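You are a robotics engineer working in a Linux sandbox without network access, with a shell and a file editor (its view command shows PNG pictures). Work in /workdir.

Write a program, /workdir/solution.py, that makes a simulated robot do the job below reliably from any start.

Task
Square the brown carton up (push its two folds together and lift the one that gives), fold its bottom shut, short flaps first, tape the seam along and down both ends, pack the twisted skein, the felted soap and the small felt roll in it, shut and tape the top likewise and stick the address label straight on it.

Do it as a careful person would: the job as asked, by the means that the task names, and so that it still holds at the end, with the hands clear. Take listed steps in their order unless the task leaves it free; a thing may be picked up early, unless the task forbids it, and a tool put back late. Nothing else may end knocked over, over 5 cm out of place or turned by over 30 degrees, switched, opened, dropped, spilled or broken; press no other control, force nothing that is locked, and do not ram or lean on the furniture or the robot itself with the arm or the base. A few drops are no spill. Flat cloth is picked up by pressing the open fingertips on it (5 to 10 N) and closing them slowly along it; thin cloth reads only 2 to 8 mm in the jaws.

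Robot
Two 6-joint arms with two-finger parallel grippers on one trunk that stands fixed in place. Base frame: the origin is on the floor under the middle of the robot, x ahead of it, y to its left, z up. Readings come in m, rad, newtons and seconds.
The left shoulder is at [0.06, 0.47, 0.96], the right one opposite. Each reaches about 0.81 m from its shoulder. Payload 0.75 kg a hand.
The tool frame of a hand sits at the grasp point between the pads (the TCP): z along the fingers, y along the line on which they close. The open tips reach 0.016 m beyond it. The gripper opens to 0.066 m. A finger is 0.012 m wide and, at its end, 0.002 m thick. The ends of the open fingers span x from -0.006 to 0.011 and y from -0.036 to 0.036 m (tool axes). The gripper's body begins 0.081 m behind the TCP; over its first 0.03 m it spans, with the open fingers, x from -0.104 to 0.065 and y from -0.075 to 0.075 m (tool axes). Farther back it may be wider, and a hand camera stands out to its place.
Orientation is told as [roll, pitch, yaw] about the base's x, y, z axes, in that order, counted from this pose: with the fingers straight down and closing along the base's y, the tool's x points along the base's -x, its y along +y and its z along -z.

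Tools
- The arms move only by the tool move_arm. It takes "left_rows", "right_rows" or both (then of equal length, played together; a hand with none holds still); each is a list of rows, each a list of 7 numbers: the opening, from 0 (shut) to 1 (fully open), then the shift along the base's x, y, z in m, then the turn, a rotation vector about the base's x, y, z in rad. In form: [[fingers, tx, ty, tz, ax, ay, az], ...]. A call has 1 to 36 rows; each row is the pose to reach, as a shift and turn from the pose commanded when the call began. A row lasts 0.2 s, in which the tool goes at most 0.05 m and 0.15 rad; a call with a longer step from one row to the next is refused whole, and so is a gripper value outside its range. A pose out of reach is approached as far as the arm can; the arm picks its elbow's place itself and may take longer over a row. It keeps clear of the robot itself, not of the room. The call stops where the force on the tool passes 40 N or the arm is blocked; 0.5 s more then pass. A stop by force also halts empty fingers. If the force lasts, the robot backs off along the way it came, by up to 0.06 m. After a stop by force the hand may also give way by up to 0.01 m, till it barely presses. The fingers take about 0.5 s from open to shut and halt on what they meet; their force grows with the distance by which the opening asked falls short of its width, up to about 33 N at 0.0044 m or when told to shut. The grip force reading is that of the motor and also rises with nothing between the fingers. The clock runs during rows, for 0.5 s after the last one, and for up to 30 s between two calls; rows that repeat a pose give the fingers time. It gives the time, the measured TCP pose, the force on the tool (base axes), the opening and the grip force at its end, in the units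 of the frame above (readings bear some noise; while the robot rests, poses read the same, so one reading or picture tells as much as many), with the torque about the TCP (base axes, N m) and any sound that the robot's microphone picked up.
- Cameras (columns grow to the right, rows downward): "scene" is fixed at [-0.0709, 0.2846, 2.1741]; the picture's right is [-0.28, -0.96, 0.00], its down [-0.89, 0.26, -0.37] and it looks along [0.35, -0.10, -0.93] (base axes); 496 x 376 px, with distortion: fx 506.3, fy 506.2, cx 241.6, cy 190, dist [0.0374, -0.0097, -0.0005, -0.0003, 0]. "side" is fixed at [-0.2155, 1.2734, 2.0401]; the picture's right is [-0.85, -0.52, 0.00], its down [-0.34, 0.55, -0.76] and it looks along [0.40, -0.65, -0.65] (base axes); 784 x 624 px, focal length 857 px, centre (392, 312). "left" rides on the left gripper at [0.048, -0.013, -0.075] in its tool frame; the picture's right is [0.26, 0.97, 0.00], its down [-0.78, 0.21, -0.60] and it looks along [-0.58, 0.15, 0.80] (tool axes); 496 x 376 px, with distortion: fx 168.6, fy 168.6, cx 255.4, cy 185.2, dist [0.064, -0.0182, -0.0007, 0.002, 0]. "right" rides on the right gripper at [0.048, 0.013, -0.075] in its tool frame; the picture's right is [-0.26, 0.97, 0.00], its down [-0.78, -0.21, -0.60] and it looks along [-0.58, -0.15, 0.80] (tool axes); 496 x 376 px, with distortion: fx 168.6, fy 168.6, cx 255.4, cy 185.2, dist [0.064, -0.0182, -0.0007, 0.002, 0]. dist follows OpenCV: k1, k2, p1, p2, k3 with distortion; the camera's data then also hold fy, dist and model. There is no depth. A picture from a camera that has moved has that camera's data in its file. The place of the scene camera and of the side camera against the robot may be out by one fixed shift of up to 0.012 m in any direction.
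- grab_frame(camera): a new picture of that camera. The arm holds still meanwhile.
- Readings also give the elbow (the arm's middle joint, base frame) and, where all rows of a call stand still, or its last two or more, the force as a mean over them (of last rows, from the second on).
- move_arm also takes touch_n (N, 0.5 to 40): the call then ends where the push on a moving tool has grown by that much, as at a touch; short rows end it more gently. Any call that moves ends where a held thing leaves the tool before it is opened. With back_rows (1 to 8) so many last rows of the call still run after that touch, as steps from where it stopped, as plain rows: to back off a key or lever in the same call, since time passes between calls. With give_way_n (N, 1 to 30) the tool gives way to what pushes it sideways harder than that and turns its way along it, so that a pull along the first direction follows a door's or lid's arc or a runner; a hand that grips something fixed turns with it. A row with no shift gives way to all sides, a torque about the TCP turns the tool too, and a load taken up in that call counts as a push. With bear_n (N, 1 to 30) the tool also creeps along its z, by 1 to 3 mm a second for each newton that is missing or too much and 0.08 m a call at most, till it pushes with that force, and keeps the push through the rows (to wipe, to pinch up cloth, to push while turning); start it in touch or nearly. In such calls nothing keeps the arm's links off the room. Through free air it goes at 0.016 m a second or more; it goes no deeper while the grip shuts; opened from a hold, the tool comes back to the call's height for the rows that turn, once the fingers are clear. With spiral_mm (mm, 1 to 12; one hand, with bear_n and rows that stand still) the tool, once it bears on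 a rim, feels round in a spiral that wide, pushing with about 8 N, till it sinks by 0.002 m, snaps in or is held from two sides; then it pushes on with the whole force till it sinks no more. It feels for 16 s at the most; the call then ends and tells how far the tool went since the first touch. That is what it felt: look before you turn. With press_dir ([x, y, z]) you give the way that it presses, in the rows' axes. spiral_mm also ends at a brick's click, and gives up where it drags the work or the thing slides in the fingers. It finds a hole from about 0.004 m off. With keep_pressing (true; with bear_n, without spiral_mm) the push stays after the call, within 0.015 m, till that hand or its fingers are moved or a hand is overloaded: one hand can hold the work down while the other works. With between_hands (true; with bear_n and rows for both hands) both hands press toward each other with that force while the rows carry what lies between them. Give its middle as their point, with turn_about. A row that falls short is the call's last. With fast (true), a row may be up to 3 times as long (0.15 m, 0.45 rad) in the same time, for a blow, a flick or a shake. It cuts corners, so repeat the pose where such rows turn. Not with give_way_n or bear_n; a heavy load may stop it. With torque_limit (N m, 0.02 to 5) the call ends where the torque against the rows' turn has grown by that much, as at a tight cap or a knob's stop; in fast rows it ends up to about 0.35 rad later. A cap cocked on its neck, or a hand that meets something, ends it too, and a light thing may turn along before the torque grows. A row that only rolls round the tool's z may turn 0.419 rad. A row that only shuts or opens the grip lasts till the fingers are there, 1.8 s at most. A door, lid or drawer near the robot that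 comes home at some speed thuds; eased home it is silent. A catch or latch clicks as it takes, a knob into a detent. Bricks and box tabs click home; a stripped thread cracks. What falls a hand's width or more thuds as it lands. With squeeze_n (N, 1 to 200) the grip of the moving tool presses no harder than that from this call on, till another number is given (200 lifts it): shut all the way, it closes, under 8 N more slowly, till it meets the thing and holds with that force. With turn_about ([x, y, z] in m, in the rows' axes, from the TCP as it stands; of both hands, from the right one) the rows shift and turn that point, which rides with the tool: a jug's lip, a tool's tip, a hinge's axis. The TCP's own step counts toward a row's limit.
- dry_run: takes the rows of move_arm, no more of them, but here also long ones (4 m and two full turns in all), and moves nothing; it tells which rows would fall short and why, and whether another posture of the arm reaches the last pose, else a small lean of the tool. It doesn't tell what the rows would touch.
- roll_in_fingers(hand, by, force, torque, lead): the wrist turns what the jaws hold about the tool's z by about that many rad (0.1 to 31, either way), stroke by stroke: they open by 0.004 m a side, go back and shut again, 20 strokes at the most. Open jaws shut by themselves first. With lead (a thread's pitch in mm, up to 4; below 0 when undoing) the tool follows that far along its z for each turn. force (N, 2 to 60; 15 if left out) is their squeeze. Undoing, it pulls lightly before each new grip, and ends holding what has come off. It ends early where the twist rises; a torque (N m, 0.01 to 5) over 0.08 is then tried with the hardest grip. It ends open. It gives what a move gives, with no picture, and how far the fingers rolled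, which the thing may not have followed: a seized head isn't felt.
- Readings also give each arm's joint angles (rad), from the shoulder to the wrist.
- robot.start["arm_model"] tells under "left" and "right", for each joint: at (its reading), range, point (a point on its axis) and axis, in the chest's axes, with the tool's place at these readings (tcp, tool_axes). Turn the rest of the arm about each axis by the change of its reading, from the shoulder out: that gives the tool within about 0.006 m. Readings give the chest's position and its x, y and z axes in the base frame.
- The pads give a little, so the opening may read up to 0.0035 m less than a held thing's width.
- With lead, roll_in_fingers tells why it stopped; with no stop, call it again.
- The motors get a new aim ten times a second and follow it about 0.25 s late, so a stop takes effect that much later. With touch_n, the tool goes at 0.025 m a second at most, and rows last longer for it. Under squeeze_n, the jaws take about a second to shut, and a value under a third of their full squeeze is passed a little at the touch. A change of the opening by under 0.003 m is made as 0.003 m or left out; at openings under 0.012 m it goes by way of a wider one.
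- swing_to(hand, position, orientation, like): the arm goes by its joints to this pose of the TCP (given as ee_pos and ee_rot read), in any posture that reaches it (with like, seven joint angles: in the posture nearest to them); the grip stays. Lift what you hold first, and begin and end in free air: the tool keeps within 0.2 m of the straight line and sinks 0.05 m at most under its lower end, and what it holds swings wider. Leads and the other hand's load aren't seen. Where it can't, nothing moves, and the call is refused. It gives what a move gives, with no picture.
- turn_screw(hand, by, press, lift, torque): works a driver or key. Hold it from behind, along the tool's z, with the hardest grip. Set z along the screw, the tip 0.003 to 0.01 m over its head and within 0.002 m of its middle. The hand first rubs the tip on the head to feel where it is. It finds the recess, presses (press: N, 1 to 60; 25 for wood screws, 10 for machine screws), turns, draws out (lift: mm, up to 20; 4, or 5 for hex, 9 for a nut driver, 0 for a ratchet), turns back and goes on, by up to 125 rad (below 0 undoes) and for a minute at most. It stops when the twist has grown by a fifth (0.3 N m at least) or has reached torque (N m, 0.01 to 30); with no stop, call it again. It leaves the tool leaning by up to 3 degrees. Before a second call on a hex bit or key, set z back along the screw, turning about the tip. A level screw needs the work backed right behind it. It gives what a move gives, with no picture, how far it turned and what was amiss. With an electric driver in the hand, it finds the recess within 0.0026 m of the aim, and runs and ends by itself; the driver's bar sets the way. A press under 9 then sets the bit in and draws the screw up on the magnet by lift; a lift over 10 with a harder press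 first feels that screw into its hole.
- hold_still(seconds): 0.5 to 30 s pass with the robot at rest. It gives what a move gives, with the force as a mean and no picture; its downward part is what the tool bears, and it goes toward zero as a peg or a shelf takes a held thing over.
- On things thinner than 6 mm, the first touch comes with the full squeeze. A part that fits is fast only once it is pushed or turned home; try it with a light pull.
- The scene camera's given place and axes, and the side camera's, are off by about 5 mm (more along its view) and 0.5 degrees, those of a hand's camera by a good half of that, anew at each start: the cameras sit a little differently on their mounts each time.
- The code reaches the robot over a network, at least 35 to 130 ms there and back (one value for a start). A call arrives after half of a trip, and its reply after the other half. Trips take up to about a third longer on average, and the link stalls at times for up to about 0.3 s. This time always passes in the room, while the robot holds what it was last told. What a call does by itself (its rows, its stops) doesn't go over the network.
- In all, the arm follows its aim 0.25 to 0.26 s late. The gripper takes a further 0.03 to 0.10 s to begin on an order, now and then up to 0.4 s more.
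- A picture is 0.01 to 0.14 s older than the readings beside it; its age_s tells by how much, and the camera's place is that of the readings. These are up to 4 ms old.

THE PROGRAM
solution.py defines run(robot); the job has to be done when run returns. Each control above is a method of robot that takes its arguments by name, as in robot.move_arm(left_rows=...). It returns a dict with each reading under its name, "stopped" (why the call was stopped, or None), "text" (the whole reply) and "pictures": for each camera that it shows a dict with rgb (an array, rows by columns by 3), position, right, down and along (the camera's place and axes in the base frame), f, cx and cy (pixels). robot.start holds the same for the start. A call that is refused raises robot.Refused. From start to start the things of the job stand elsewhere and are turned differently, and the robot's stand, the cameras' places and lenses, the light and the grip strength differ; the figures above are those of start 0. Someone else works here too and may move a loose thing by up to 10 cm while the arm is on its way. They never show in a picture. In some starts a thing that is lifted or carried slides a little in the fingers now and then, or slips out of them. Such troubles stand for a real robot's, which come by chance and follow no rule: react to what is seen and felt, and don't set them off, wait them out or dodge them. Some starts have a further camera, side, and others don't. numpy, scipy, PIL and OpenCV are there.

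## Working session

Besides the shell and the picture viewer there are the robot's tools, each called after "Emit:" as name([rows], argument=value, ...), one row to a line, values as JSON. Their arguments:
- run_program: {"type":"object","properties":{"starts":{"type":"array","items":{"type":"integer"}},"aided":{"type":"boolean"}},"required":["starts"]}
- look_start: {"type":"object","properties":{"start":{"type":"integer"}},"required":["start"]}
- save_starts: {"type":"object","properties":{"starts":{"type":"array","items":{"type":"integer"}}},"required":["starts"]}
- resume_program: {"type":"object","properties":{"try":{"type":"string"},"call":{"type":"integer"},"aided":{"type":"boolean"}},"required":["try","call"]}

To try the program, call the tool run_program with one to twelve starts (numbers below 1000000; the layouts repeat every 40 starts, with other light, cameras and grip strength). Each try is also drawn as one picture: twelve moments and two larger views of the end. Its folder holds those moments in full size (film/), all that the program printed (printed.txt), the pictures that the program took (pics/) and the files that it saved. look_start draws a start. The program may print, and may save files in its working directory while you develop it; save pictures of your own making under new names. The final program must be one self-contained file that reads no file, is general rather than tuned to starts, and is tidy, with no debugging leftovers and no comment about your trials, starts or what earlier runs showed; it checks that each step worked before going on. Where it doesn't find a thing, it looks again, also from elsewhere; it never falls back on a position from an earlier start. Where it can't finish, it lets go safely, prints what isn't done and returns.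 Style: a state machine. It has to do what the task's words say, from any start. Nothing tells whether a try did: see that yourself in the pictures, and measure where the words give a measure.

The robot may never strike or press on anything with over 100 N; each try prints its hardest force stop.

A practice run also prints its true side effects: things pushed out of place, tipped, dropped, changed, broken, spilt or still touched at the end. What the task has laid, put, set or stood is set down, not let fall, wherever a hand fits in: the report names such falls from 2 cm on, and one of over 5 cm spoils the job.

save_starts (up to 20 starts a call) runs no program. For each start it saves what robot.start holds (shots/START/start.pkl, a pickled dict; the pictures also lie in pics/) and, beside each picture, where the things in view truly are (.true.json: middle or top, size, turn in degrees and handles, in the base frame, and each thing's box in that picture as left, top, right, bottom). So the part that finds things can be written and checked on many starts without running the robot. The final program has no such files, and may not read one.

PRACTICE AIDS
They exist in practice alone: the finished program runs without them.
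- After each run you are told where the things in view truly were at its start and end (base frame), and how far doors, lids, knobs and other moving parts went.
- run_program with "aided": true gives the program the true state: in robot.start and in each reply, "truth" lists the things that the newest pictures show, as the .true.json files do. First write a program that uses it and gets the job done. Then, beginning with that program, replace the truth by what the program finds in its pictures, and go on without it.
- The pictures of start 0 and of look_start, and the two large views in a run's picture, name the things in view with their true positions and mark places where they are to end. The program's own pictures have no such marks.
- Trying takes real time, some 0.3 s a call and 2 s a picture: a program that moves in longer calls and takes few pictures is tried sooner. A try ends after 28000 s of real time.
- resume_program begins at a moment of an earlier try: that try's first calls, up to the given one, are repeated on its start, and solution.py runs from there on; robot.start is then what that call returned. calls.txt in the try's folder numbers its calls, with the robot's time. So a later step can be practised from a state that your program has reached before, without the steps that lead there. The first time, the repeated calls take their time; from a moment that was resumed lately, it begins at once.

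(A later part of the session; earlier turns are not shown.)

```bash
cd /workdir; ls dev dev/src; wc -l dev/src/*; cat dev/src/a_base.py
```

```text
dev:
ba.py
ba2.py
ba3.py
base.py
c_job_planB.py
cam.py
dbg.py
draw.py
e1.py
e10.py
e11.py
e12.py
e13.py
e14.py
e15.py
e16.py
e17.py
e18.py
e19.py
e2.py
e20.py
e21.py
e22.py
e23.py
e24.py
e25.py
e26.py
e27.py
e28.py
e29.py
e3.py
e30.py
e31.py
e32.py
e33.py
e34.py
e35.py
e36.py
e37.py
e4.py
e5.py
e6.py
e7.py
e8.py
e9.py
edge.py
fitkp.py
fitkp2.py
gunlib.py
lay.py
lay2.py
lf.py
mk.sh
mont.py
o1.py
o2.py
o3.py
o4.py
o5.py
o6.py
off.py
plog.py
reach1.py
reach2.py
reach3.py
src
steps1.py

dev/src:
a_base.py
b_eyes.py
c_job.py
d_run.py
t1.py
x1.py
z_dbg.py
  454 dev/src/a_base.py
  449 dev/src/b_eyes.py
  397 dev/src/c_job.py
    6 dev/src/d_run.py
   16 dev/src/t1.py
   35 dev/src/x1.py
  136 dev/src/z_dbg.py
 1493 total
"""Squares, tapes, packs, shuts and labels a carton with two arms.

Lengths are in metres, forces in newtons and angles in degrees, except joint angles and rotation vectors (rad).
"""
import collections
import contextlib
import itertools
import math
import re

import cv2
import numpy as np
from scipy.optimize import least_squares
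from scipy.spatial.transform import Rotation

X, Y, Z = np.eye(3)
NONE = np.zeros(3)
DOWN = np.diag([-1.0, 1.0, -1.0])
TIP, JAWS = 0.016, 0.066
TABLE = 0.74
LONG, SHORT, HIGH, FLAP, BOARD = 0.21, 0.14, 0.101, 0.07, 0.0035


class Trouble(Exception):
    """A step cannot be finished."""


class Stopped(Trouble):
    """The robot ended a motion early."""


# ---------------------------------------------------------------- geometry

def vec(*a):
    return np.array(a, float)


def norm(v):
    return math.sqrt(np.dot(v, v))


def unit(v):
    return np.asarray(v, float) / norm(v)


def units(v):
    return v / (np.linalg.norm(v, axis=-1, keepdims=True) + 1e-12)


def sin(degrees):
    return math.sin(math.radians(degrees))


def cos(degrees):
    return math.cos(math.radians(degrees))


def ramp(x, x0, x1, y0, y1):
    return float(np.interp(x, [x0, x1], [y0, y1]))


def turn(rv):
    return cv2.Rodrigues(np.asarray(rv, float))[0]


def rot(axis, degrees):
    return turn(unit(axis) * math.radians(degrees))


def rotvec(R):
    return Rotation.from_matrix(R).as_rotvec()


def heading(degrees):
    return vec(cos(degrees), sin(degrees), 0)


def azimuth(v):
    return math.degrees(math.atan2(v[1], v[0]))


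def wrap(angle, period=360.0):
    return (angle + period / 2) % period - period / 2


def level(p, z=TABLE):
    return vec(p[0], p[1], z)


def lean(toward, tilt, roll=0.0):
    """Tool axes with the fingers tilted from straight down toward a heading, then rolled."""
    return rot(Z, toward) @ rot(Y, -tilt) @ DOWN @ rot(Z, roll)


def tip_at(point, R, grip=None, push=None):
    """A way point that puts the middle between the fingertips at a point."""
    return point - TIP * R[:, 2], R, grip, push


def block(middle, yaw, size):
    """An obstacle: middle, axes and half sizes."""
    return np.asarray(middle, float), rot(Z, yaw), np.asarray(size, float) / 2


def between(low, high):
    return block(np.add(low, high) / 2, 0, np.subtract(high, low))


def overlap(balls, blocks):
    """How deep any of the balls (rows of x, y, z, radius) lies in any of the blocks."""
    deepest = 0.0
    for middle, axes, half in blocks:
        out = np.abs((balls[:, :3] - middle) @ axes) - half
        gap = np.linalg.norm(np.maximum(out, 0), axis=1) + np.minimum(out.max(axis=1), 0) - balls[:, 3]
        deepest = max(deepest, -gap.min())
    return deepest


# ---------------------------------------------------------------- arms

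class Arm:
    """Kinematics, corrected readings and the running command of one arm."""

    JOINTS = [0, 1, 3, 4, 5, 6]
    FRICTION = vec(0.0018, 0.0104, 0.0068, 0.0039, 0.0031, 0.0031)
    SAG = vec(0.0, 0.0375, 0.0174, 0.006, 0.051, 0.0)
    GIVE = 1 / vec(70, 250, 230, 80, 150, 80)
    BODY = np.array([[0, y, -0.095, 0.02] for y in (-0.06, -0.03, 0, 0.03, 0.06)]
                    + [[0, 0, z, 0.042] for z in (-0.125, -0.16, -0.2)]
                    + [[0.05, 0, -0.088, 0.018], [-0.06, 0, -0.115, 0.028], [-0.095, 0, -0.112, 0.028]])

    def __init__(self, name, start):
        self.name, self.side = name, 1 if name == "left" else -1
        model, chest = start["arm_model"][name], np.array(start["chest position"])
        self.q0 = np.array(model["at"])[self.JOINTS]
        self.range = np.array(model["range"])[self.JOINTS]
        self.points = np.array(model["point"])[self.JOINTS] + chest
        self.axes = np.array([unit(model["axis"][k]) for k in self.JOINTS])
        self.p0 = np.array(model["tcp"]) + chest
        self.R0 = Rotation.from_matrix(np.array(model["tool_axes"]).T).as_matrix()
        tcp, _, points, axes = self.fk(np.zeros(6))
        self.shoulder, self.upper = points[1], points[2] - points[1]
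        self.fore, self.hand = norm(points[4] - points[2]), norm(tcp - points[4])
        self.signs = np.sign(axes.sum(axis=1))
        self.offset, self.shift = np.zeros(6), np.zeros(3)
        self.grip, self.drag, self.push, self.load = 1.0, np.zeros(6), NONE, np.zeros((0, 4))
        self.holds = None
        self.read(start)
        self.adopt()
        self.cmd = self.command(self.p, self.R, self.q)

    def read(self, reply):
        self.raw = (np.array(reply[self.name + "_ee_pos"], float),
                    Rotation.from_euler("xyz", reply[self.name + "_ee_rot"]).as_matrix() @ DOWN,
                    np.array(reply[self.name + "_joint angles"], float)[self.JOINTS])
        self.force = np.array(reply[self.name + "_force"], float)
        self.width = reply[self.name + "_width"]
        self.correct()

    def correct(self):
        """The true pose: the joints stand off their readings by fixed amounts."""
        p, R, q = self.raw
        self.q = q + self.offset
        (p0, R0), (p1, R1) = self.fk(q)[:2], self.fk(self.q)[:2]
        self.p, self.R = p + p1 - p0 + self.shift, R1 @ R0.T @ R

    def adopt(self):
        """Take the measured pose as the aim."""
        self.aim, self.aim_q = (self.p.copy(), self.R.copy()), self.q.copy()

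    @property
    def tip(self):
        return self.p + TIP * self.R[:, 2]

    def fk(self, q):
        R, t, points, axes = np.eye(3), NONE, np.empty((6, 3)), np.empty((6, 3))
        for k in range(6):
            points[k], axes[k] = R @ self.points[k] + t, R @ self.axes[k]
            R = R @ turn(self.axes[k] * (q[k] - self.q0[k]))
            t = points[k] - R @ self.points[k]
        return R @ self.p0 + t, R @ self.R0, points, axes

    def pose(self, q):
        p, R = self.fk(q)[:2]
        return p + self.shift, R

    def postures(self, p, R):
        """Both sets of joint angles that give this pose, and how far the wrist is beyond full stretch."""
        reach = p - self.shift - self.hand * R[:, 2] - self.shoulder
        upper, fore = norm(self.upper), self.fore
        beyond = norm(reach) - 0.993 * (upper + fore)
        span = norm(reach) - max(beyond, 0.0)
        bend = math.acos(max(-1.0, (span ** 2 - upper ** 2 - fore ** 2) / (2 * upper * fore)))
        slope = math.acos(reach[2] / norm(reach)) - math.atan2(fore * math.sin(bend), upper + fore * math.cos(bend))
        waist, crank = math.atan2(reach[1], reach[0]), math.atan2(self.upper[0], self.upper[2])
        M = turn(-Y * (slope + bend)) @ turn(-Z * waist) @ R
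        roll, spin = math.atan2(M[1, 2], M[0, 2]), math.atan2(M[2, 1], -M[2, 0])
        pitch = math.atan2(math.hypot(M[0, 2], M[1, 2]), M[2, 2])
        both = [vec(waist, slope - crank, bend + crank, roll + k * math.pi, pitch * (1 - 2 * k), spin + k * math.pi)
                for k in (0, 1)]
        return [wrap(q * self.signs, 2 * math.pi) for q in both], beyond

    def follow(self, p, R, near):
        """The posture nearest to a given one, whatever the joints' ranges."""
        both, beyond = self.postures(p, R)
        return near + min((wrap(q - near, 2 * math.pi) for q in both), key=norm), beyond

    def room(self, q):
        """How far each joint is from the end of its range."""
        return np.minimum(q - self.offset - self.range[:, 0], self.range[:, 1] - q + self.offset)

    def ik(self, p, R, near=None):
        """The posture for a pose, and by how much it fails to give it."""
        q, beyond = self.follow(p, R, self.aim_q if near is None else near)
        inside = np.clip(q, *(self.range.T + self.offset))
        return inside, max(beyond, 0.0) + 0.2 * norm(q - inside)

    def command(self, p, R, q):
        """The pose to ask for, so that the soft joints come to rest at p, R."""
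        at, axes_now, points, axes = self.fk(q)
        lever = np.cross(axes, at - 0.1 * axes_now[:, 2] - points) @ Z
        dq = self.drag + self.SAG * lever + self.GIVE * (np.cross(axes, at - points) @ self.push) - self.offset
        there, axes_there = self.fk(q + dq)[:2]
        return p - self.shift + there - at, axes_there @ axes_now.T @ R

    def row(self, p, R, gain):
        """Advance the aim to p, R and give the pose to ask for."""
        q, miss = self.ik(p, R)
        if miss > 0.002:
            p, R = self.pose(q)
        self.drag = np.clip(self.drag + gain * (q - self.aim_q), -self.FRICTION, self.FRICTION)
        self.aim, self.aim_q = (p, R), q
        return self.command(p, R, q)

    def halt(self, row, reset):
        """A stop leaves the command on the row's line as far along as the tool got, or resets it to hold the tool there."""
        (p0, _), (p1, R1) = row
        along = unit(p1 - p0) if norm(p1 - p0) > 1e-5 else NONE
        self.push = NONE
        self.adopt()
        self.cmd = p0 + along * np.clip(np.dot(self.raw[0] - p0, along), 0.0, norm(p1 - p0)), R1
        if reset:
            self.cmd = self.command(self.p, self.R, self.q)

    def learn(self, gain):
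        """In free air, what the tool misses its aim by is put down to the command."""
        (p, R), (cp, cR) = self.aim, self.cmd
        self.cmd = cp + gain * (self.p - p), turn(gain * rotvec(self.R @ R.T)) @ cR

    def balls(self, p, R, grip=None):
        """The hand as balls; with an opening also its fingers and what they hold."""
        local = self.BODY
        if grip is not None:
            fingers = [[0.002, k * (grip * JAWS / 2 + y), z, r] for k in (1, -1)
                       for y, z, r in ((0.002, 0.01, 0.007), (0.006, -0.012, 0.013), (0.012, -0.04, 0.022))]
            local = np.vstack([local, fingers, self.load])
        return np.column_stack([p + local[:, :3] @ R.T, local[:, 3]])

    def blocks(self):
        """The hand and forearm, where they are aimed, as obstacles for the other arm."""
        p, R = self.aim
        points = self.fk(self.aim_q)[2]
        spans = [((-0.02, -0.077, -0.115), (0.02, 0.077, -0.076)), ((-0.12, -0.025, -0.14), (0.066, 0.025, -0.08)),
                 ((-0.04, -0.04, -0.24), (0.04, 0.04, -0.1)),
                 ((-0.02, -0.02 - self.grip * JAWS / 2, -0.08), (0.025, 0.02 + self.grip * JAWS / 2, -0.02))]
        hand = [(p + R @ np.add(low, high) / 2, R, np.subtract(high, low) / 2) for low, high in spans]
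        return hand + [block(points[4] + (points[2] - points[4]) * k, 0, [0.07] * 3) for k in (0.2, 0.4, 0.6)]

    def rate(self, poses):
        """What it costs to lead the tool through these poses, and the best posture to begin in."""
        rated = []
        for first in self.postures(*poses[0][:2])[0]:
            q, worst, moved = first, 0.0, 0.3 * norm(first - self.aim_q)
            for p, R, *_ in poses:
                last, (q, beyond) = q, self.follow(p, R, q)
                tight = np.maximum(0.0, 0.2 - self.room(q))
                worst = max(worst, 100 * max(0.0, beyond) + 20 * max(0.0, beyond + 0.03) + 20 * np.dot(tight, tight)
                            + 3 * max(0.0, 0.25 - abs(q[4])))
                moved += abs(q[3] - last[3])
            rated.append((worst + 0.1 * moved, first))
        return min(rated, key=lambda r: r[0])


class Hands:
    """Moves one arm or both through way points, each (position, axes, opening, push); None keeps a part."""

    PACE = vec(16, 16, 14, 9, 10, 9)

    def __init__(self, robot):
        self.robot, self.heard = robot, []
        self.L, self.R = Arm("left", robot.start), Arm("right", robot.start)
        self.solid = {"table": [between((0.15, -1, 0), (1, 1, TABLE))],
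                      "stand": [between((-0.5, -0.7, 0), (0.2, 0.7, 0.833))]}

    def other(self, arm):
        return self.R if arm is self.L else self.L

    @staticmethod
    def fill(ways, now, step, swing):
        """Cut the ways into rows of equal number."""
        rows = {arm: [] for arm in ways}
        for i in range(max(map(len, ways.values()))):
            goal = {}
            for arm, way in ways.items():
                given = (*way[min(i, len(way) - 1)], None, None, None)
                goal[arm] = tuple(old if new is None else new for old, new in zip(now[arm], given))
            turns = {arm: rotvec(goal[arm][1] @ now[arm][1].T) for arm in ways}
            n = max(max(norm(goal[arm][0] - now[arm][0]) / step, norm(turns[arm]) / swing,
                        norm(goal[arm][3] - now[arm][3]) / 2.5) for arm in ways)
            n = max(1, math.ceil(n - 1e-6))
            for arm in ways:
                (p, R, _, push), (target, _, grip, pushed) = now[arm], goal[arm]
                rows[arm] += [(p + (target - p) * k, turn(turns[arm] * k) @ R, grip, push + (pushed - push) * k)
                              for k in np.arange(1, n + 1) / n]
            now = goal
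        return rows

    def go(self, ways, step=0.03, swing=0.11, free=False, gain=5.0, **options):
        """Raises Stopped where the robot ends the motion early. free: the hands end in free air."""
        ways = {arm: [way] if isinstance(way, tuple) else list(way) for arm, way in ways.items()}
        rows = self.fill(ways, {arm: (*arm.aim, arm.grip, arm.push) for arm in ways}, step, swing)
        done = 0
        while done < len(next(iter(rows.values()))):
            asked, lists = {}, {}
            for arm in ways:
                asked[arm], lists[arm.name + "_rows"] = [arm.cmd], []
                for p, axes, arm.grip, arm.push in rows[arm][done:done + 36]:
                    (cp, cR), (lp, lR) = arm.row(p, axes, gain), asked[arm][-1]
                    shift, rv = cp - lp, rotvec(cR @ lR.T)
                    cp = lp + shift / max(1.0, norm(shift) / 0.049)
                    cR = turn(rv / max(1.0, norm(rv) / 0.147)) @ lR
                    asked[arm].append((cp, cR))
                    row = (arm.grip, *(cp - arm.cmd[0]), *rotvec(cR @ arm.cmd[1].T))
                    lists[arm.name + "_rows"].append([float(v) for v in row])
                arm.cmd = asked[arm][-1]
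            reply = self.robot.move_arm(**lists, **options)
            self.note(reply)
            why = reply["stopped"]
            if not why:
                done += 36
                continue
            found = re.search(r"row (\d+)", why)
            played = int(found.group(1)) if found else 1
            for arm in ways:
                arm.halt(asked[arm][played - 1:played + 1], "measured one" in why)
                arm.grip = rows[arm][done + played - 1][2]
            if "left the tool" not in why or any(arm.holds and arm.name + " hand" in why for arm in (self.L, self.R)):
                raise Stopped(why)
            done += played
        if free:
            for arm in ways:
                arm.learn(0.5)

    def note(self, reply):
        self.L.read(reply)
        self.R.read(reply)
        self.heard += [line for line in reply["text"].split("\n") if line.startswith("heard")]

    def jaws(self, arms, grip, push=None):
        """Open or shut the fingers where they stand; a hard squeeze may count as a block, and is then finished."""
        for arm in arms:
            arm.holds = None
        for _ in range(2):
            with contextlib.suppress(Stopped):
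                return self.go({arm: [(None, None, grip, push)] * 4 for arm in arms})

    def settle(self, *arms, within=0.0015):
        """Correct hands that are in free air till they rest at their aims."""
        for _ in range(3):
            off = [arm for arm in arms if norm(arm.p - arm.aim[0]) + 0.05 * norm(rotvec(arm.R @ arm.aim[1].T)) > within]
            if not off:
                return
            for arm in off:
                arm.learn(0.9)
                arm.aim_q = arm.ik(arm.p, arm.R)[0]
            self.go({arm: arm.aim for arm in off}, gain=12.0)

    def creep(self, goals, steps):
        """Move level in short steps, and correct the height after each."""
        starts = {arm: arm.aim[0] for arm in goals}
        for k in np.arange(1, steps + 1) / steps:
            self.go({arm: (level(starts[arm] + k * (p - starts[arm]), p[2]), *more) for arm, (p, *more) in goals.items()}, step=0.004)
            for arm in goals:
                arm.cmd = arm.cmd[0] + 0.7 * (arm.p[2] - arm.aim[0][2]) * Z, arm.cmd[1]

    def obstacles(self, arm, ignore=()):
        found = [] if "hand" in ignore else self.other(arm).blocks()
        return found + [b for name, blocks in self.solid.items() if name not in ignore for b in blocks]

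    def rate(self, arm, way, ignore=()):
        """What a way costs in reach, joint room and overlap of the hand's body with things."""
        poses = self.fill({arm: way}, {arm: (*way[0][:2], arm.grip, NONE)}, 0.06, 0.45)[arm]
        cost, first = arm.rate(poses)
        balls = np.vstack([arm.balls(p, R) for p, R, *_ in poses])
        return cost + 80 * overlap(balls, self.obstacles(arm, ignore)), first

    def choose(self, arm, options, way_for, ignore=()):
        """Of options (dislike, arguments for way_for), the arguments of the cheapest way, its posture and its cost."""
        best = None
        for dislike, *arguments in sorted(options, key=lambda o: o[0]):
            if best and dislike >= best[2]:
                break
            cost, first = self.rate(arm, way_for(*arguments), ignore)
            if not best or dislike + cost < best[2]:
                best = arguments, first, dislike + cost
        return best

    def enter(self, arm, options, way_for, ignore=()):
        """Travel to the first point of the cheapest way and give its arguments."""
        arguments, first, _ = self.choose(arm, options, way_for, ignore)
        self.travel({arm: way_for(*arguments)[0]}, {arm: first})
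        return arguments

    def route(self, arm, goal, q, grip):
        """Postures that lead to q with least overlap: directly, over higher points or by the arm's own side."""
        blocks, widest = self.obstacles(arm), max(grip, arm.grip)

        def raised(pose, near, up, back):
            return arm.ik(pose[0] + up * Z + back * unit(level(arm.shoulder - pose[0], 0)), pose[1], near)[0]

        def steps(stops, pace):
            out = []
            for a, b in zip([arm.aim_q] + stops, stops):
                n = max(1, math.ceil(np.abs((b - a) * pace).max()))
                out += [a + (b - a) * k / n for k in range(1, n + 1)]
            return out

        def cost(stops):
            balls = np.vstack([arm.balls(*arm.pose(s), widest) for s in steps(stops, self.PACE * 0.7)])
            return overlap(balls + vec(0, 0, 0, 0.008), blocks)

        lifts = ((0.08, 0.0), (0.16, 0.06))
        starts = [[]] + [[raised(arm.aim, arm.aim_q, *lift)] for lift in lifts]
        ends = [[]] + [[raised(goal, q, *lift)] for lift in lifts]
        aside = np.r_[arm.ik(vec(0.3, 0.36 * arm.side, 1.1), lean(0, 20))[0][:3], (arm.aim_q + q)[3:] / 2]
        routes = [a + middle + b + [q] for middle in ([], [aside]) for a in starts for b in ends]
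        floor = max(overlap(arm.balls(*pose[:2], widest) + vec(0, 0, 0, 0.008), blocks) for pose in (arm.aim, goal))
        best = None
        for stops in sorted(routes, key=lambda stops: len(steps(stops, self.PACE))):
            depth = cost(stops)
            if not best or depth < best[0] - 0.002:
                best = depth, stops
            if depth <= floor + 0.001:
                break
        return steps(best[1], self.PACE)

    def travel(self, goals, postures=None):
        """Go by the joints to way points in free air."""
        ways = {}
        for arm, goal in goals.items():
            p, R, grip, push = (*goal, None, None)[:4]
            q = arm.ik(p, R, (postures or {}).get(arm, arm.rate([goal])[1]))[0]
            ways[arm] = [(*arm.pose(s), grip, push) for s in self.route(arm, goal, q, arm.grip if grip is None else grip)]
        self.go(ways, step=0.045, swing=0.14, free=True)
```

```bash
cd /workdir; cat dev/src/c_job.py
```

```text
# ---------------------------------------------------------------- the job

SEAM = -27.0
ITEMS = ("skein", "roll", "soap")
SIZES = {"skein": (0.15, 0.038, 0.037), "roll": (0.13, 0.037, 0.038), "soap": (0.082, 0.054, 0.032)}
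# Where the left hand looks from at first (x, y, z, heading, tilt, roll); the right hand mirrors it.
SURVEY = [(0.30, 0.42, 1.02, 0, 15, 0), (0.33, 0.45, 0.98, -50, 30, 0), (0.34, 0.33, 1.0, -60, 45, 50),
          (0.33, 0.22, 0.98, -30, 20, 90), (0.28, 0.18, 1.0, -20, 35, 0), (0.32, 0.17, 0.96, -50, 40, -60),
          (0.30, 0.20, 1.0, 20, 35, -40), (0.33, 0.30, 0.97, 40, 25, 0), (0.27, 0.33, 1.03, -15, 45, 0),
          (0.2, 0.27, 1.04, -10, 20, 0)]


def apart(a, b):
    """How far two places (x, y, yaw) differ, with a turn counted 0.1 m from its middle."""
    return norm(np.subtract(a[:2], b[:2])) + 0.1 * abs(math.radians(wrap(a[2] - b[2], 180)))


def footprint(name, place):
    """The blocks that a thing fills."""
    parts = {"gun": [((0.04, 0.0085), (0.104, 0.104, 0.058)), ((-0.09, -0.018), (0.13, 0.024, 0.046)), ((0.12, -0.035), (0.07, 0.06, 0.054))],
             "label": [((0.026, 0), (0.13, 0.12, 0.075))]}.get(name) or [((0, 0), SIZES[name])]
    return [block(level(place) + rot(Z, place[2]) @ vec(*middle, size[2] / 2), place[2], size) for middle, size in parts]


def lying(place, opening):
    """The carton that lies on a long wall at a place, with the short walls raised by an angle."""
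    return Carton("lying", *(place + 0.072 * cos(opening) * heading(place[2])), opening - 90)


class Job:
    """A state machine: each state does one step, checks it and names the next state."""

    def __init__(self, robot):
        self.hands = Hands(robot)
        self.L, self.R, self.eyes = self.hands.L, self.hands.R, Eyes(self.hands)
        self.go, self.solid = self.hands.go, self.hands.solid
        self.places, self.flat, self.opening, self.carton, self.front = {}, None, 0, None, 0.2
        self.visits = collections.Counter()

    # ------------------------------------------------------------ looking

    def lookout(self, arm, target, bearing=105, rise=42, away=0.27):
        """A pose from which the hand's camera has a target clear of the fingers."""
        toward = bearing * arm.side
        return target + away * (cos(rise) * heading(toward) + sin(rise) * Z), lean(toward + 180, 78 - rise), 1, NONE

    def note(self, name, place):
        self.places[name], self.solid[name] = place, footprint(name, place)

    def watch(self, *arms, doubt=(24, 24, 24, 24)):
        """Find the carton anew; these arms are free to go and look."""
        for bearing, span in ((105, 0.03), (135, 0.13), (80, 0.13)):
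            if arms:
                self.hands.travel({arm: self.lookout(arm, self.carton.middle, bearing) for arm in arms})
            numbers, share = self.carton.fit(self.eyes.look_all(), span, doubt)
            if share > 0.64:
                self.carton.numbers = numbers
                self.solid["carton"] = self.carton.blocks()
                return
        raise Trouble("the carton does not show as it should")

    def watch_lying(self, wide=0.132):
        """Find the lying carton anew, flat or opened by some angle; tells whether it shows."""
        views = self.eyes.look_all()

        def find(place, angle, span):
            if angle < 5:
                return *find_flat(views, place, span, min(40, 8 + 230 * span)), 0
            numbers, share = lying(place, angle).fit(views, span, np.zeros(4))
            return numbers[:3] + 0.072 * sin(numbers[3]) * heading(numbers[2]), share, 90 + numbers[3]

        others = sorted((a for a in (0, 12, 26, 42, 58, 74, 88) if abs(a - self.opening) > 5), key=lambda a: abs(a - self.opening))
        for angle, span in [(self.opening, 0.024), (self.opening, wide)] + [(a, wide) for a in others]:
            place, share, angle = find(self.flat, angle, span)
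            if share > 0.6:
                place, share, angle = find(place, angle, 0.006)
            if share > 0.72:
                self.flat, self.opening, self.carton = place, angle, lying(place, angle)
                self.solid["carton"] = self.carton.blocks() if angle else []
                return True
        return False

    def lies_still(self):
        place, opening = self.flat, self.opening
        return self.watch_lying() and apart(place, self.flat) < 0.008 and abs(opening - self.opening) < 6

    def inspect_lying(self):
        """Look at the lying carton with both hands, and name the step that it is ready for."""
        middle = level(self.flat, TABLE + 0.07 * sin(self.opening)) + 0.07 * cos(self.opening) * heading(self.flat[2])
        for bearing, away, wide in ((125, 0.27, 0.132), (100, 0.33, 0.25)):
            self.hands.travel({arm: self.lookout(arm, middle, bearing, away=away) for arm in (self.L, self.R)})
            if self.watch_lying(wide):
                return "make_room" if self.opening < 14 else "flatten" if self.opening < 72 else "stand_up"
        raise Trouble("the lying carton is not to be seen")

    def survey(self):
        """Look round with both hands, calibrate on what is seen and find the things."""
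        self.solid["back"], views = [between((0.5, -1, 0), (1, 1, 1.04))], []
        for x, y, z, toward, tilt, roll in SURVEY:
            self.hands.travel({arm: (vec(x, y * arm.side, z), lean(toward * arm.side, tilt, roll * arm.side), 1)
                               for arm in (self.L, self.R)})
            views += [self.eyes.look(self.L), self.eyes.look(self.R)]
        views.append(self.eyes.look())
        self.flat, share = self.eyes.calibrate(views)
        if share < 0.55:
            return "survey"
        self.front = table_front(views)
        self.solid["back"] = [between((self.front + 0.35, -0.02, 0), (1, 0.7, 1.04)), between((self.front + 0.49, -1, 0), (1, 1, 1.1))]
        for name in PARTS:
            side = 1 if name in ITEMS else -1
            place, score = spot(name, [v for v in views if not v.arm or v.arm.side == side], (self.front + 0.2, 0.36 * side), 0.3)
            if score < 0.4:
                return "survey"
            self.note(name, place)
        return "make_room"

    # ------------------------------------------------------------ squaring the carton

    def berth(self, yaw, wish):
        """A place for the standing carton at the table's front, as near to the y wished for as other things allow."""
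        x = max(0.36, self.front + 0.03 + 0.05 * abs(cos(yaw)) + 0.025 * abs(sin(yaw)))
        rim = np.array([rot(Z, yaw) @ vec(a, b, 0.03) for a in np.linspace(-0.105, 0.105, 5) for b in (-0.07, 0, 0.07)])
        things = [b for name in ITEMS for b in self.solid.get(name, [])]

        def cost(y):
            balls = np.column_stack([rim + vec(x, y, TABLE), np.full(len(rim), 0.045)])
            return abs(y - wish) + 8 * overlap(balls, self.solid["gun"]) + 5 * overlap(balls, things)

        return vec(x, min(np.arange(-0.08, 0.12, 0.005), key=cost), yaw)

    def crowding(self, place, fingers=True):
        """How much the flat carton, and the fingers at its folds, would run into other things at this place."""
        spots = [(x, y, 0.012) for x in (-0.097, -0.04, 0.18, 0.237) for y in np.linspace(-0.113, 0.113, 7)]
        spots += [(-0.128, y, 0.022) for y in (-0.02, 0.02)] * fingers + [(0.272, y, 0.024) for y in (-0.01, 0.01)] * fingers
        balls = np.array([(*(level(place, TABLE + 0.019) + rot(Z, place[2]) @ vec(x, y, 0)), radius) for x, y, radius in spots])
        return overlap(balls, self.solid["gun"]) + 0.5 * overlap(balls, [b for name in ITEMS for b in self.solid[name]])

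    def make_room(self):
        """Slide the flat carton to where both hands get at its folds."""
        def cost(place):
            fold = level(place) + 0.26 * heading(place[2])
            return (10 * self.crowding(place) + 3 * max(0.0, abs(place[0] - x - 0.01) - 0.02) + max(0.0, abs(place[1] - 0.12) - 0.04)
                    + 4 * max(0.0, norm(fold - level(self.R.shoulder)) - 0.58) + 0.004 * max(0.0, abs(place[2] + 86) - 8)
                    + 0.3 * apart(place, self.flat) + 5 * self.crowding((place + self.flat) / 2, False))

        x, start = max(0.37, self.front + 0.07), self.flat
        goal = min((vec(x + dx, start[1] + dy, yaw) for dx in (-0.015, 0, 0.02, 0.04)
                    for dy in np.arange(-0.1, 0.061, 0.01) for yaw in range(-102, -69, 6)), key=cost)
        if cost(start) < cost(goal) + 0.07 * self.visits["make_room"]:
            return "square"

        def drag(along, toward, tilt):
            R, places = lean(toward, tilt), [start + (goal - start) * k for k in (0, 0.5, 1)]
            way = [tip_at(level(p, TABLE + 0.007) + along * heading(p[2]), rot(Z, p[2] - start[2]) @ R, 1,
                          4 * units(level(p - start, 0)) - 6 * Z) for p in places]
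            return [(way[0][0] + 0.06 * Z, R, 1, NONE)] + way + [(way[-1][0] + 0.1 * Z, way[-1][1], 1, NONE)]

        options = {arm: [(5 * abs(along - 0.07) + 0.02 * tilt, along, azimuth(level(start) + along * heading(start[2]) - arm.shoulder), tilt)
                         for along in (-0.03, 0.02, 0.07, 0.12, 0.17) for tilt in (0, 6, 12)] for arm in (self.L, self.R)}
        arm = min(options, key=lambda arm: self.hands.choose(arm, options[arm], drag)[2])
        way = drag(*self.hands.enter(arm, options[arm], drag))
        if self.lies_still():
            self.go({arm: way[1:-1]}, step=0.01)
            self.go({arm: (arm.p + 0.08 * Z, None, None, NONE)})
            self.flat = goal
        return "inspect_lying"

    def square(self):
        """Push the two folds together, lift the right one, and bend the walls well over so that they spring back square."""
        L, R, yaw = self.L, self.R, self.flat[2]
        e, shift = heading(yaw), np.clip(self.flat[1] - 0.05, 0.05, 0.12)
        left, right = level(self.flat) - 0.128 * e, level(self.flat) + 0.268 * e

        def both(up, inward=0.0, force=0.0):
            return {L: tip_at(left + inward * e + up * Z, lean(yaw, 4), 0.6, force * e),
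                    R: tip_at(right - inward * e + up * Z, lean(yaw + 180, 14), 0, -force * e)}

        def lifted(angles, effort=1.0):
            ways = {L: [], R: []}
            for angle in angles:
                slide, force = ramp(angle, 30, 90, 0, 1), effort * np.interp(angle, [0, 10, 30, 60, 90], [17, 15, 10, 7, 6])
                arc = SHORT * ((cos(angle) - 1) * e + sin(angle) * Z)
                ways[L].append(tip_at(left + slide * (shift * e + 0.008 * Z), lean(yaw, ramp(angle, 14, 85, 4, 52)), None, force * e))
                ways[R].append(tip_at(right + slide * (shift * e - 0.025 * Z) + arc, lean(yaw + 180, ramp(angle, 40, 90, 14, 0)), None, -force * e))
            return ways

        def over(angle, force):
            return tip_at(top + 0.125 * (cos(angle) * e + (sin(angle) - 1) * Z),
                          lean(yaw + 160, ramp(angle, 100, 140, 0, 25), -20), None, force * (-4 * e - 10 * Z))

        self.hands.travel({arm: (p, axes, 1) for arm, (p, axes, *_) in both(0.09).items()})
        if not self.lies_still():
            return "inspect_lying"
        self.go(both(0.015), step=0.02, free=True)
        self.hands.settle(L, R, within=0.003)
        self.go(both(-0.006), step=0.005)
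        left[2], right[2] = L.tip[2] + 0.0028, R.tip[2] + 0.003
        self.go(both(0.0), step=0.005)
        self.hands.creep(both(0.0, 0.018), 4)
        self.go(both(0.0, 0.02, 2), step=0.005)
        left, right = L.tip, R.tip
        self.go(lifted([0]), step=0.005)
        span = norm(L.tip - R.tip)
        self.go(lifted([2, 4, 6, 8, 10, 14, 18, 22, 26, 30]), step=0.006)
        if not 0.004 < span - norm(L.tip - R.tip) < 0.03:
            self.go(lifted([20, 10, 4], 0.4), step=0.01)
            self.go({arm: [(arm.p + k * 0.02 * e + 0.005 * Z, None, None, NONE), (arm.p + k * 0.04 * e + 0.09 * Z,)]
                     for arm, k in ((L, -1), (R, 1))})
            return "inspect_lying"
        self.go(lifted(range(40, 91, 10)), step=0.01)
        self.flat, self.opening, top = self.flat + shift * e, 84, R.tip - 0.004 * Z
        self.go({R: tip_at(top, R.aim[1], None, -5 * e - 10 * Z)}, step=0.005)
        self.go({L: [tip_at(L.tip + 0.05 * Z - 0.03 * e, L.aim[1], None, NONE), tip_at(left + 0.19 * Z - 0.1 * e, lean(yaw, 13))]})
        self.go({R: [over(angle, ramp(angle, 90, 120, 1, 0.3)) for angle in range(95, 151, 5)]}, step=0.01)
        self.go({R: [over(angle, 0) for angle in range(150, 99, -10)] + [(top + 0.06 * Z,), (top + 0.1 * Z + 0.02 * e,)]}, step=0.02)
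        self.solid["carton"] = lying(self.flat, self.opening).blocks()
        return "inspect_lying"

    def flatten(self):
        """Press a carton that is only ajar flat again, to begin anew."""
        e, axes = heading(self.flat[2]), lean(self.flat[2] + 180, 10)
        way = [tip_at(level(self.flat, TABLE + 0.004) + (0.05 + SHORT * cos(angle)) * e + SHORT * sin(angle) * Z, axes, 1, -5 * Z)
               for angle in np.linspace(self.opening, 0, 8)]
        self.hands.travel({self.R: (way[0][0] + 0.04 * Z, axes, 1)})
        self.go({self.R: way + [(way[-1][0] + 0.1 * Z, axes, 1, NONE)]}, step=0.015)
        self.opening = 8
        return "inspect_lying"

    # ------------------------------------------------------------ holding the carton by a flap

    def pinch_pose(self, flap, angle, along, tilt, roll, radius=0.05):
        """The pose with a flap between the fingers; they lean by tilt in its plane."""
        _, run, inward, up = self.carton.crease(flap)
        axes = np.column_stack([run, np.cross(up, run), up]) @ lean(0, tilt, roll)
        return self.carton.on_flap(flap, angle, radius) + along * run, rot(np.cross(up, inward), angle) @ axes

    def pinch(self, arm, flap, options, onward=lambda p, R, *more: []):
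        """Take hold of a flap. Options: dislike, along, tilt, roll and what more the way onward needs. Gives that way."""
        def way(along, tilt, roll, *more):
            p, R = self.pinch_pose(flap, self.carton.flaps[flap], along, tilt, roll)
            off = self.pinch_pose(flap, self.carton.flaps[flap], along, tilt, roll, 0.11)[0]
            poses = [(off - 0.02 * R[:, 2], R, 1, NONE), (p, R)] + onward(p, R, *more)
            return poses + [self.withdrawn(*poses[-1])]

        for _ in range(3):
            chosen = self.hands.enter(arm, options, way)
            poses = way(*chosen)
            self.go({arm: poses[1]}, step=0.015)
            self.hands.jaws([arm], 0)
            if 0.001 < arm.width < 0.009:
                arm.holds = "carton"
                return poses[2:-1], *chosen[3:]
            self.let_go(arm)
            self.watch(arm, doubt=(48,) * 4)
        raise Trouble("a flap does not let itself be taken")

    @staticmethod
    def withdrawn(p, R):
        return p - 0.035 * R[:, 2] + 0.025 * Z, R

    def let_go(self, *arms):
        self.hands.jaws(arms, 1, NONE)
        self.go({arm: self.withdrawn(*arm.aim) for arm in arms})

    def swing(self, p, R, after, heights):
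        """The way of a hand that holds the carton while this turns into another pose; heights are those of its middle."""
        start, axis = self.carton, rotvec(after.attitude @ self.carton.attitude.T)
        way = []
        for k, height in zip(np.linspace(0, 1, len(heights)), heights):
            Q = rot(Z, start.yaw + k * (after.yaw - start.yaw)) @ turn(k * axis) @ rot(Z, -start.yaw)
            way.append((level(start.middle + k * (after.middle - start.middle), TABLE + height) + Q @ (p - start.middle), Q @ R))
        return way

    def set_down(self, arm, way, after):
        self.go({arm: way[:-1]}, step=0.025)
        self.go({arm: (*way[-1], None, -2 * Z)}, step=0.01)
        self.carton, self.solid["carton"] = after, after.blocks()

    def carry(self, arm, place):
        """Slide the carton, which this hand holds, to a place."""
        after = Carton(self.carton.pose, *place)
        after.numbers[3:] = self.carton.numbers[3:]
        lift = self.carton.lift
        self.set_down(arm, self.swing(*arm.aim, after, (lift + 0.004, lift + 0.01, lift + 0.01, lift + 0.01, lift + 0.008, lift)), after)

    def stand_up(self):
        """Take a short bottom flap and stand the carton on its other end."""
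        goals = {yaw: Carton("bottom up", *self.berth(yaw, 0.03), self.carton.numbers[3]) for yaw in (-85, -70, -55)}

        def onward(p, R, yaw):
            return self.swing(p, R, goals[yaw], (0.074, 0.13, 0.17, 0.18, 0.185, 0.175, 0.16, 0.1215))

        options = [(0.01 * abs(tilt - 45) + 0.01 * abs(yaw + 85) + 5 * abs(along + 0.015), along, tilt, roll, yaw)
                   for along in (-0.015, -0.04) for tilt in (30, 45, 55) for roll in (0, 180) for yaw in goals]
        way, yaw = self.pinch(self.L, NEAR, options, onward)
        self.set_down(self.L, way, goals[yaw])
        self.let_go(self.L)
        self.watch(self.L, self.R)
        return "fold_short"

    # ------------------------------------------------------------ shutting an end

    def place_carton(self, goal):
        """Take the standing carton by its left flap and slide it to a place."""
        after = Carton(self.carton.pose, *goal)
        options = [(0.02 * abs(tilt - 20), -0.03, tilt, 0) for tilt in (5, 20, 30)]
        self.pinch(self.L, LEFT, options, lambda p, axes: self.swing(p, axes, after, [after.lift] * 3))
        self.carry(self.L, goal)
        self.let_go(self.L)
        self.watch(self.L, self.R)

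    def fold_short(self):
        """Fold both short flaps at once with spread fingers, which also leaves the carton square."""
        goal = self.berth(-80, 0.01)
        if apart(goal, self.carton.numbers) > 0.055 and self.visits["fold_short"] < 3:
            self.place_carton(goal)
            return "fold_short"
        carton, ways = self.carton, {}
        carton.numbers[3] = 0
        for arm, flap in ((self.L, NEAR), (self.R, FAR)):
            inward = carton.crease(flap)[2]

            def fold(roll):
                arc = [tip_at(carton.on_flap(flap, angle, 0.048, 0.005), lean(azimuth(inward), ramp(angle, 30, 90, 55, 44), roll), 0.8)
                       for angle in np.linspace(min(0.0, carton.flaps[flap]), 108, 10)]
                outside = [(arc[0][0] - 0.05 * inward + 0.04 * Z, *arc[0][1:]), (arc[0][0] - 0.03 * inward, *arc[0][1:])]
                return outside + arc + [(arc[-1][0] - 0.035 * inward + 0.06 * Z, arc[-1][1])]

            ways[arm] = fold(*self.hands.enter(arm, [(0.0, 0), (0.5, 180)], fold, ["carton"]))
        self.go({arm: way[1] for arm, way in ways.items()}, free=True)
        self.go({arm: way[2:] for arm, way in ways.items()}, step=0.01)
        carton.flaps[[FAR, NEAR]] = 54
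        self.watch(self.L, self.R, doubt=(48, 24, 48, 24))
        return "crease" if min(carton.flaps[[FAR, NEAR]]) > 35 else "fold_short"

    def crease(self):
        """Crease the far short flap so that it stays down; the left hand keeps the near one down and holds the wall."""
        L, R, carton = self.L, self.R, self.carton
        seam, left = heading(carton.yaw), heading(carton.yaw + 90)

        def far(tilt):
            point = carton.on_flap(FAR, 90, 0.041) + 0.033 * seam + 0.028 * left
            return [tip_at(point + z * Z, lean(carton.yaw + 90, tilt), 1) for z in (0.1, 0.055, 0.03, 0.015, 0, -0.028)]

        def near(tilt):
            points = [carton.on_flap(NEAR, angle, 0.044, 0.004) for angle in (20, 20, 45, 60, 80, 102)]
            points[0] += 0.04 * Z - 0.05 * seam
            return [tip_at(point + 0.072 * left, lean(carton.yaw, tilt), 0.9, ramp(k, 3, 5, 0, -4) * Z) for k, point in enumerate(points)]

        ways = {L: near(*self.hands.enter(L, [(0.0, 48)], near, ["carton"])),
                R: far(*self.hands.enter(R, [(0.02 * tilt, tilt) for tilt in (10, 18, 26)], far, ["carton"]))}
        self.go({arm: way[1] for arm, way in ways.items()}, free=True)
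        self.go({arm: way[2:] for arm, way in ways.items()}, step=0.01)
        self.go({R: [(R.aim[0] + 0.008 * seam, None, grip) for grip in (0.8, 0.6, 0.4, 0.2)]})
        self.hands.jaws([R], 0)
        self.hands.jaws([R], 1)
        self.go({R: (R.aim[0] + 0.11 * Z - 0.006 * seam,)}, step=0.02)
        self.hands.jaws([L], 0)
        carton.flaps[[FAR, NEAR]] = 92, 98
        self.watch(R)
        return "fold_long"

    def fold_long(self):
        """Fold the right long flap over the short ones, then the left one, and hold both down with the left hand."""
        L, R = self.L, self.R
        self.carry(L, self.berth(SEAM, 0.015))
        self.go({L: (None, None, None, -4 * Z)})
        self.watch(R)
        carton = self.carton
        inward = carton.crease(RIGHT)[2]

        def push(tilt, roll):
            axes = lean(azimuth(inward), tilt, roll)
            upper = 0.034 * axes[:, 1] * np.sign(axes[2, 1])
            arc = [tip_at(carton.on_flap(RIGHT, angle, ramp(angle, 45, 90, 0.056, 0.045), 0.004) + 0.005 * heading(carton.yaw) - upper,
                          axes, 1, ramp(angle, 45, 90, 0, 12) * -Z) for angle in range(0, 91, 10)]
            return [(arc[0][0] - 0.05 * inward + 0.02 * Z, axes, 1), (arc[0][0] - 0.03 * inward, axes)] + arc

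        way = push(*self.hands.enter(R, [(0.0, 45, roll) for roll in (90, -90)], push))
        self.go({R: way[1:]}, step=0.012)
        self.hands.jaws([L], 1, NONE)
        inward, axes = carton.crease(LEFT)[2], lean(carton.yaw, 35)

        def straddle(angle):
            grip = ramp(angle, 30, 90, 1, 0.6)
            point = carton.on_flap(LEFT, angle, ramp(angle, 0, 90, 0.055, 0.048), 0.0025) - 0.065 * heading(carton.yaw)
            return tip_at(point + 0.033 * grip * inward, axes, grip,
                          ramp(angle, 0, 20, 0, 6) * cos(angle) * inward - np.interp(angle, [0, 60, 90], [0, 6, 16]) * Z)

        self.go({L: (L.aim[0] + 0.06 * Z, axes)}, step=0.02)
        self.go({L: [straddle(angle) for angle in (0, 10, 20, 30, 45, 55, 65, 75, 85, 90)]}, step=0.01)
        self.go({R: [(R.p + 0.03 * Z, None, None, NONE), (R.p + 0.08 * Z + 0.06 * inward,)]})
        carton.flaps[:] = 90
        self.watch(R)
        return "take_gun"
```

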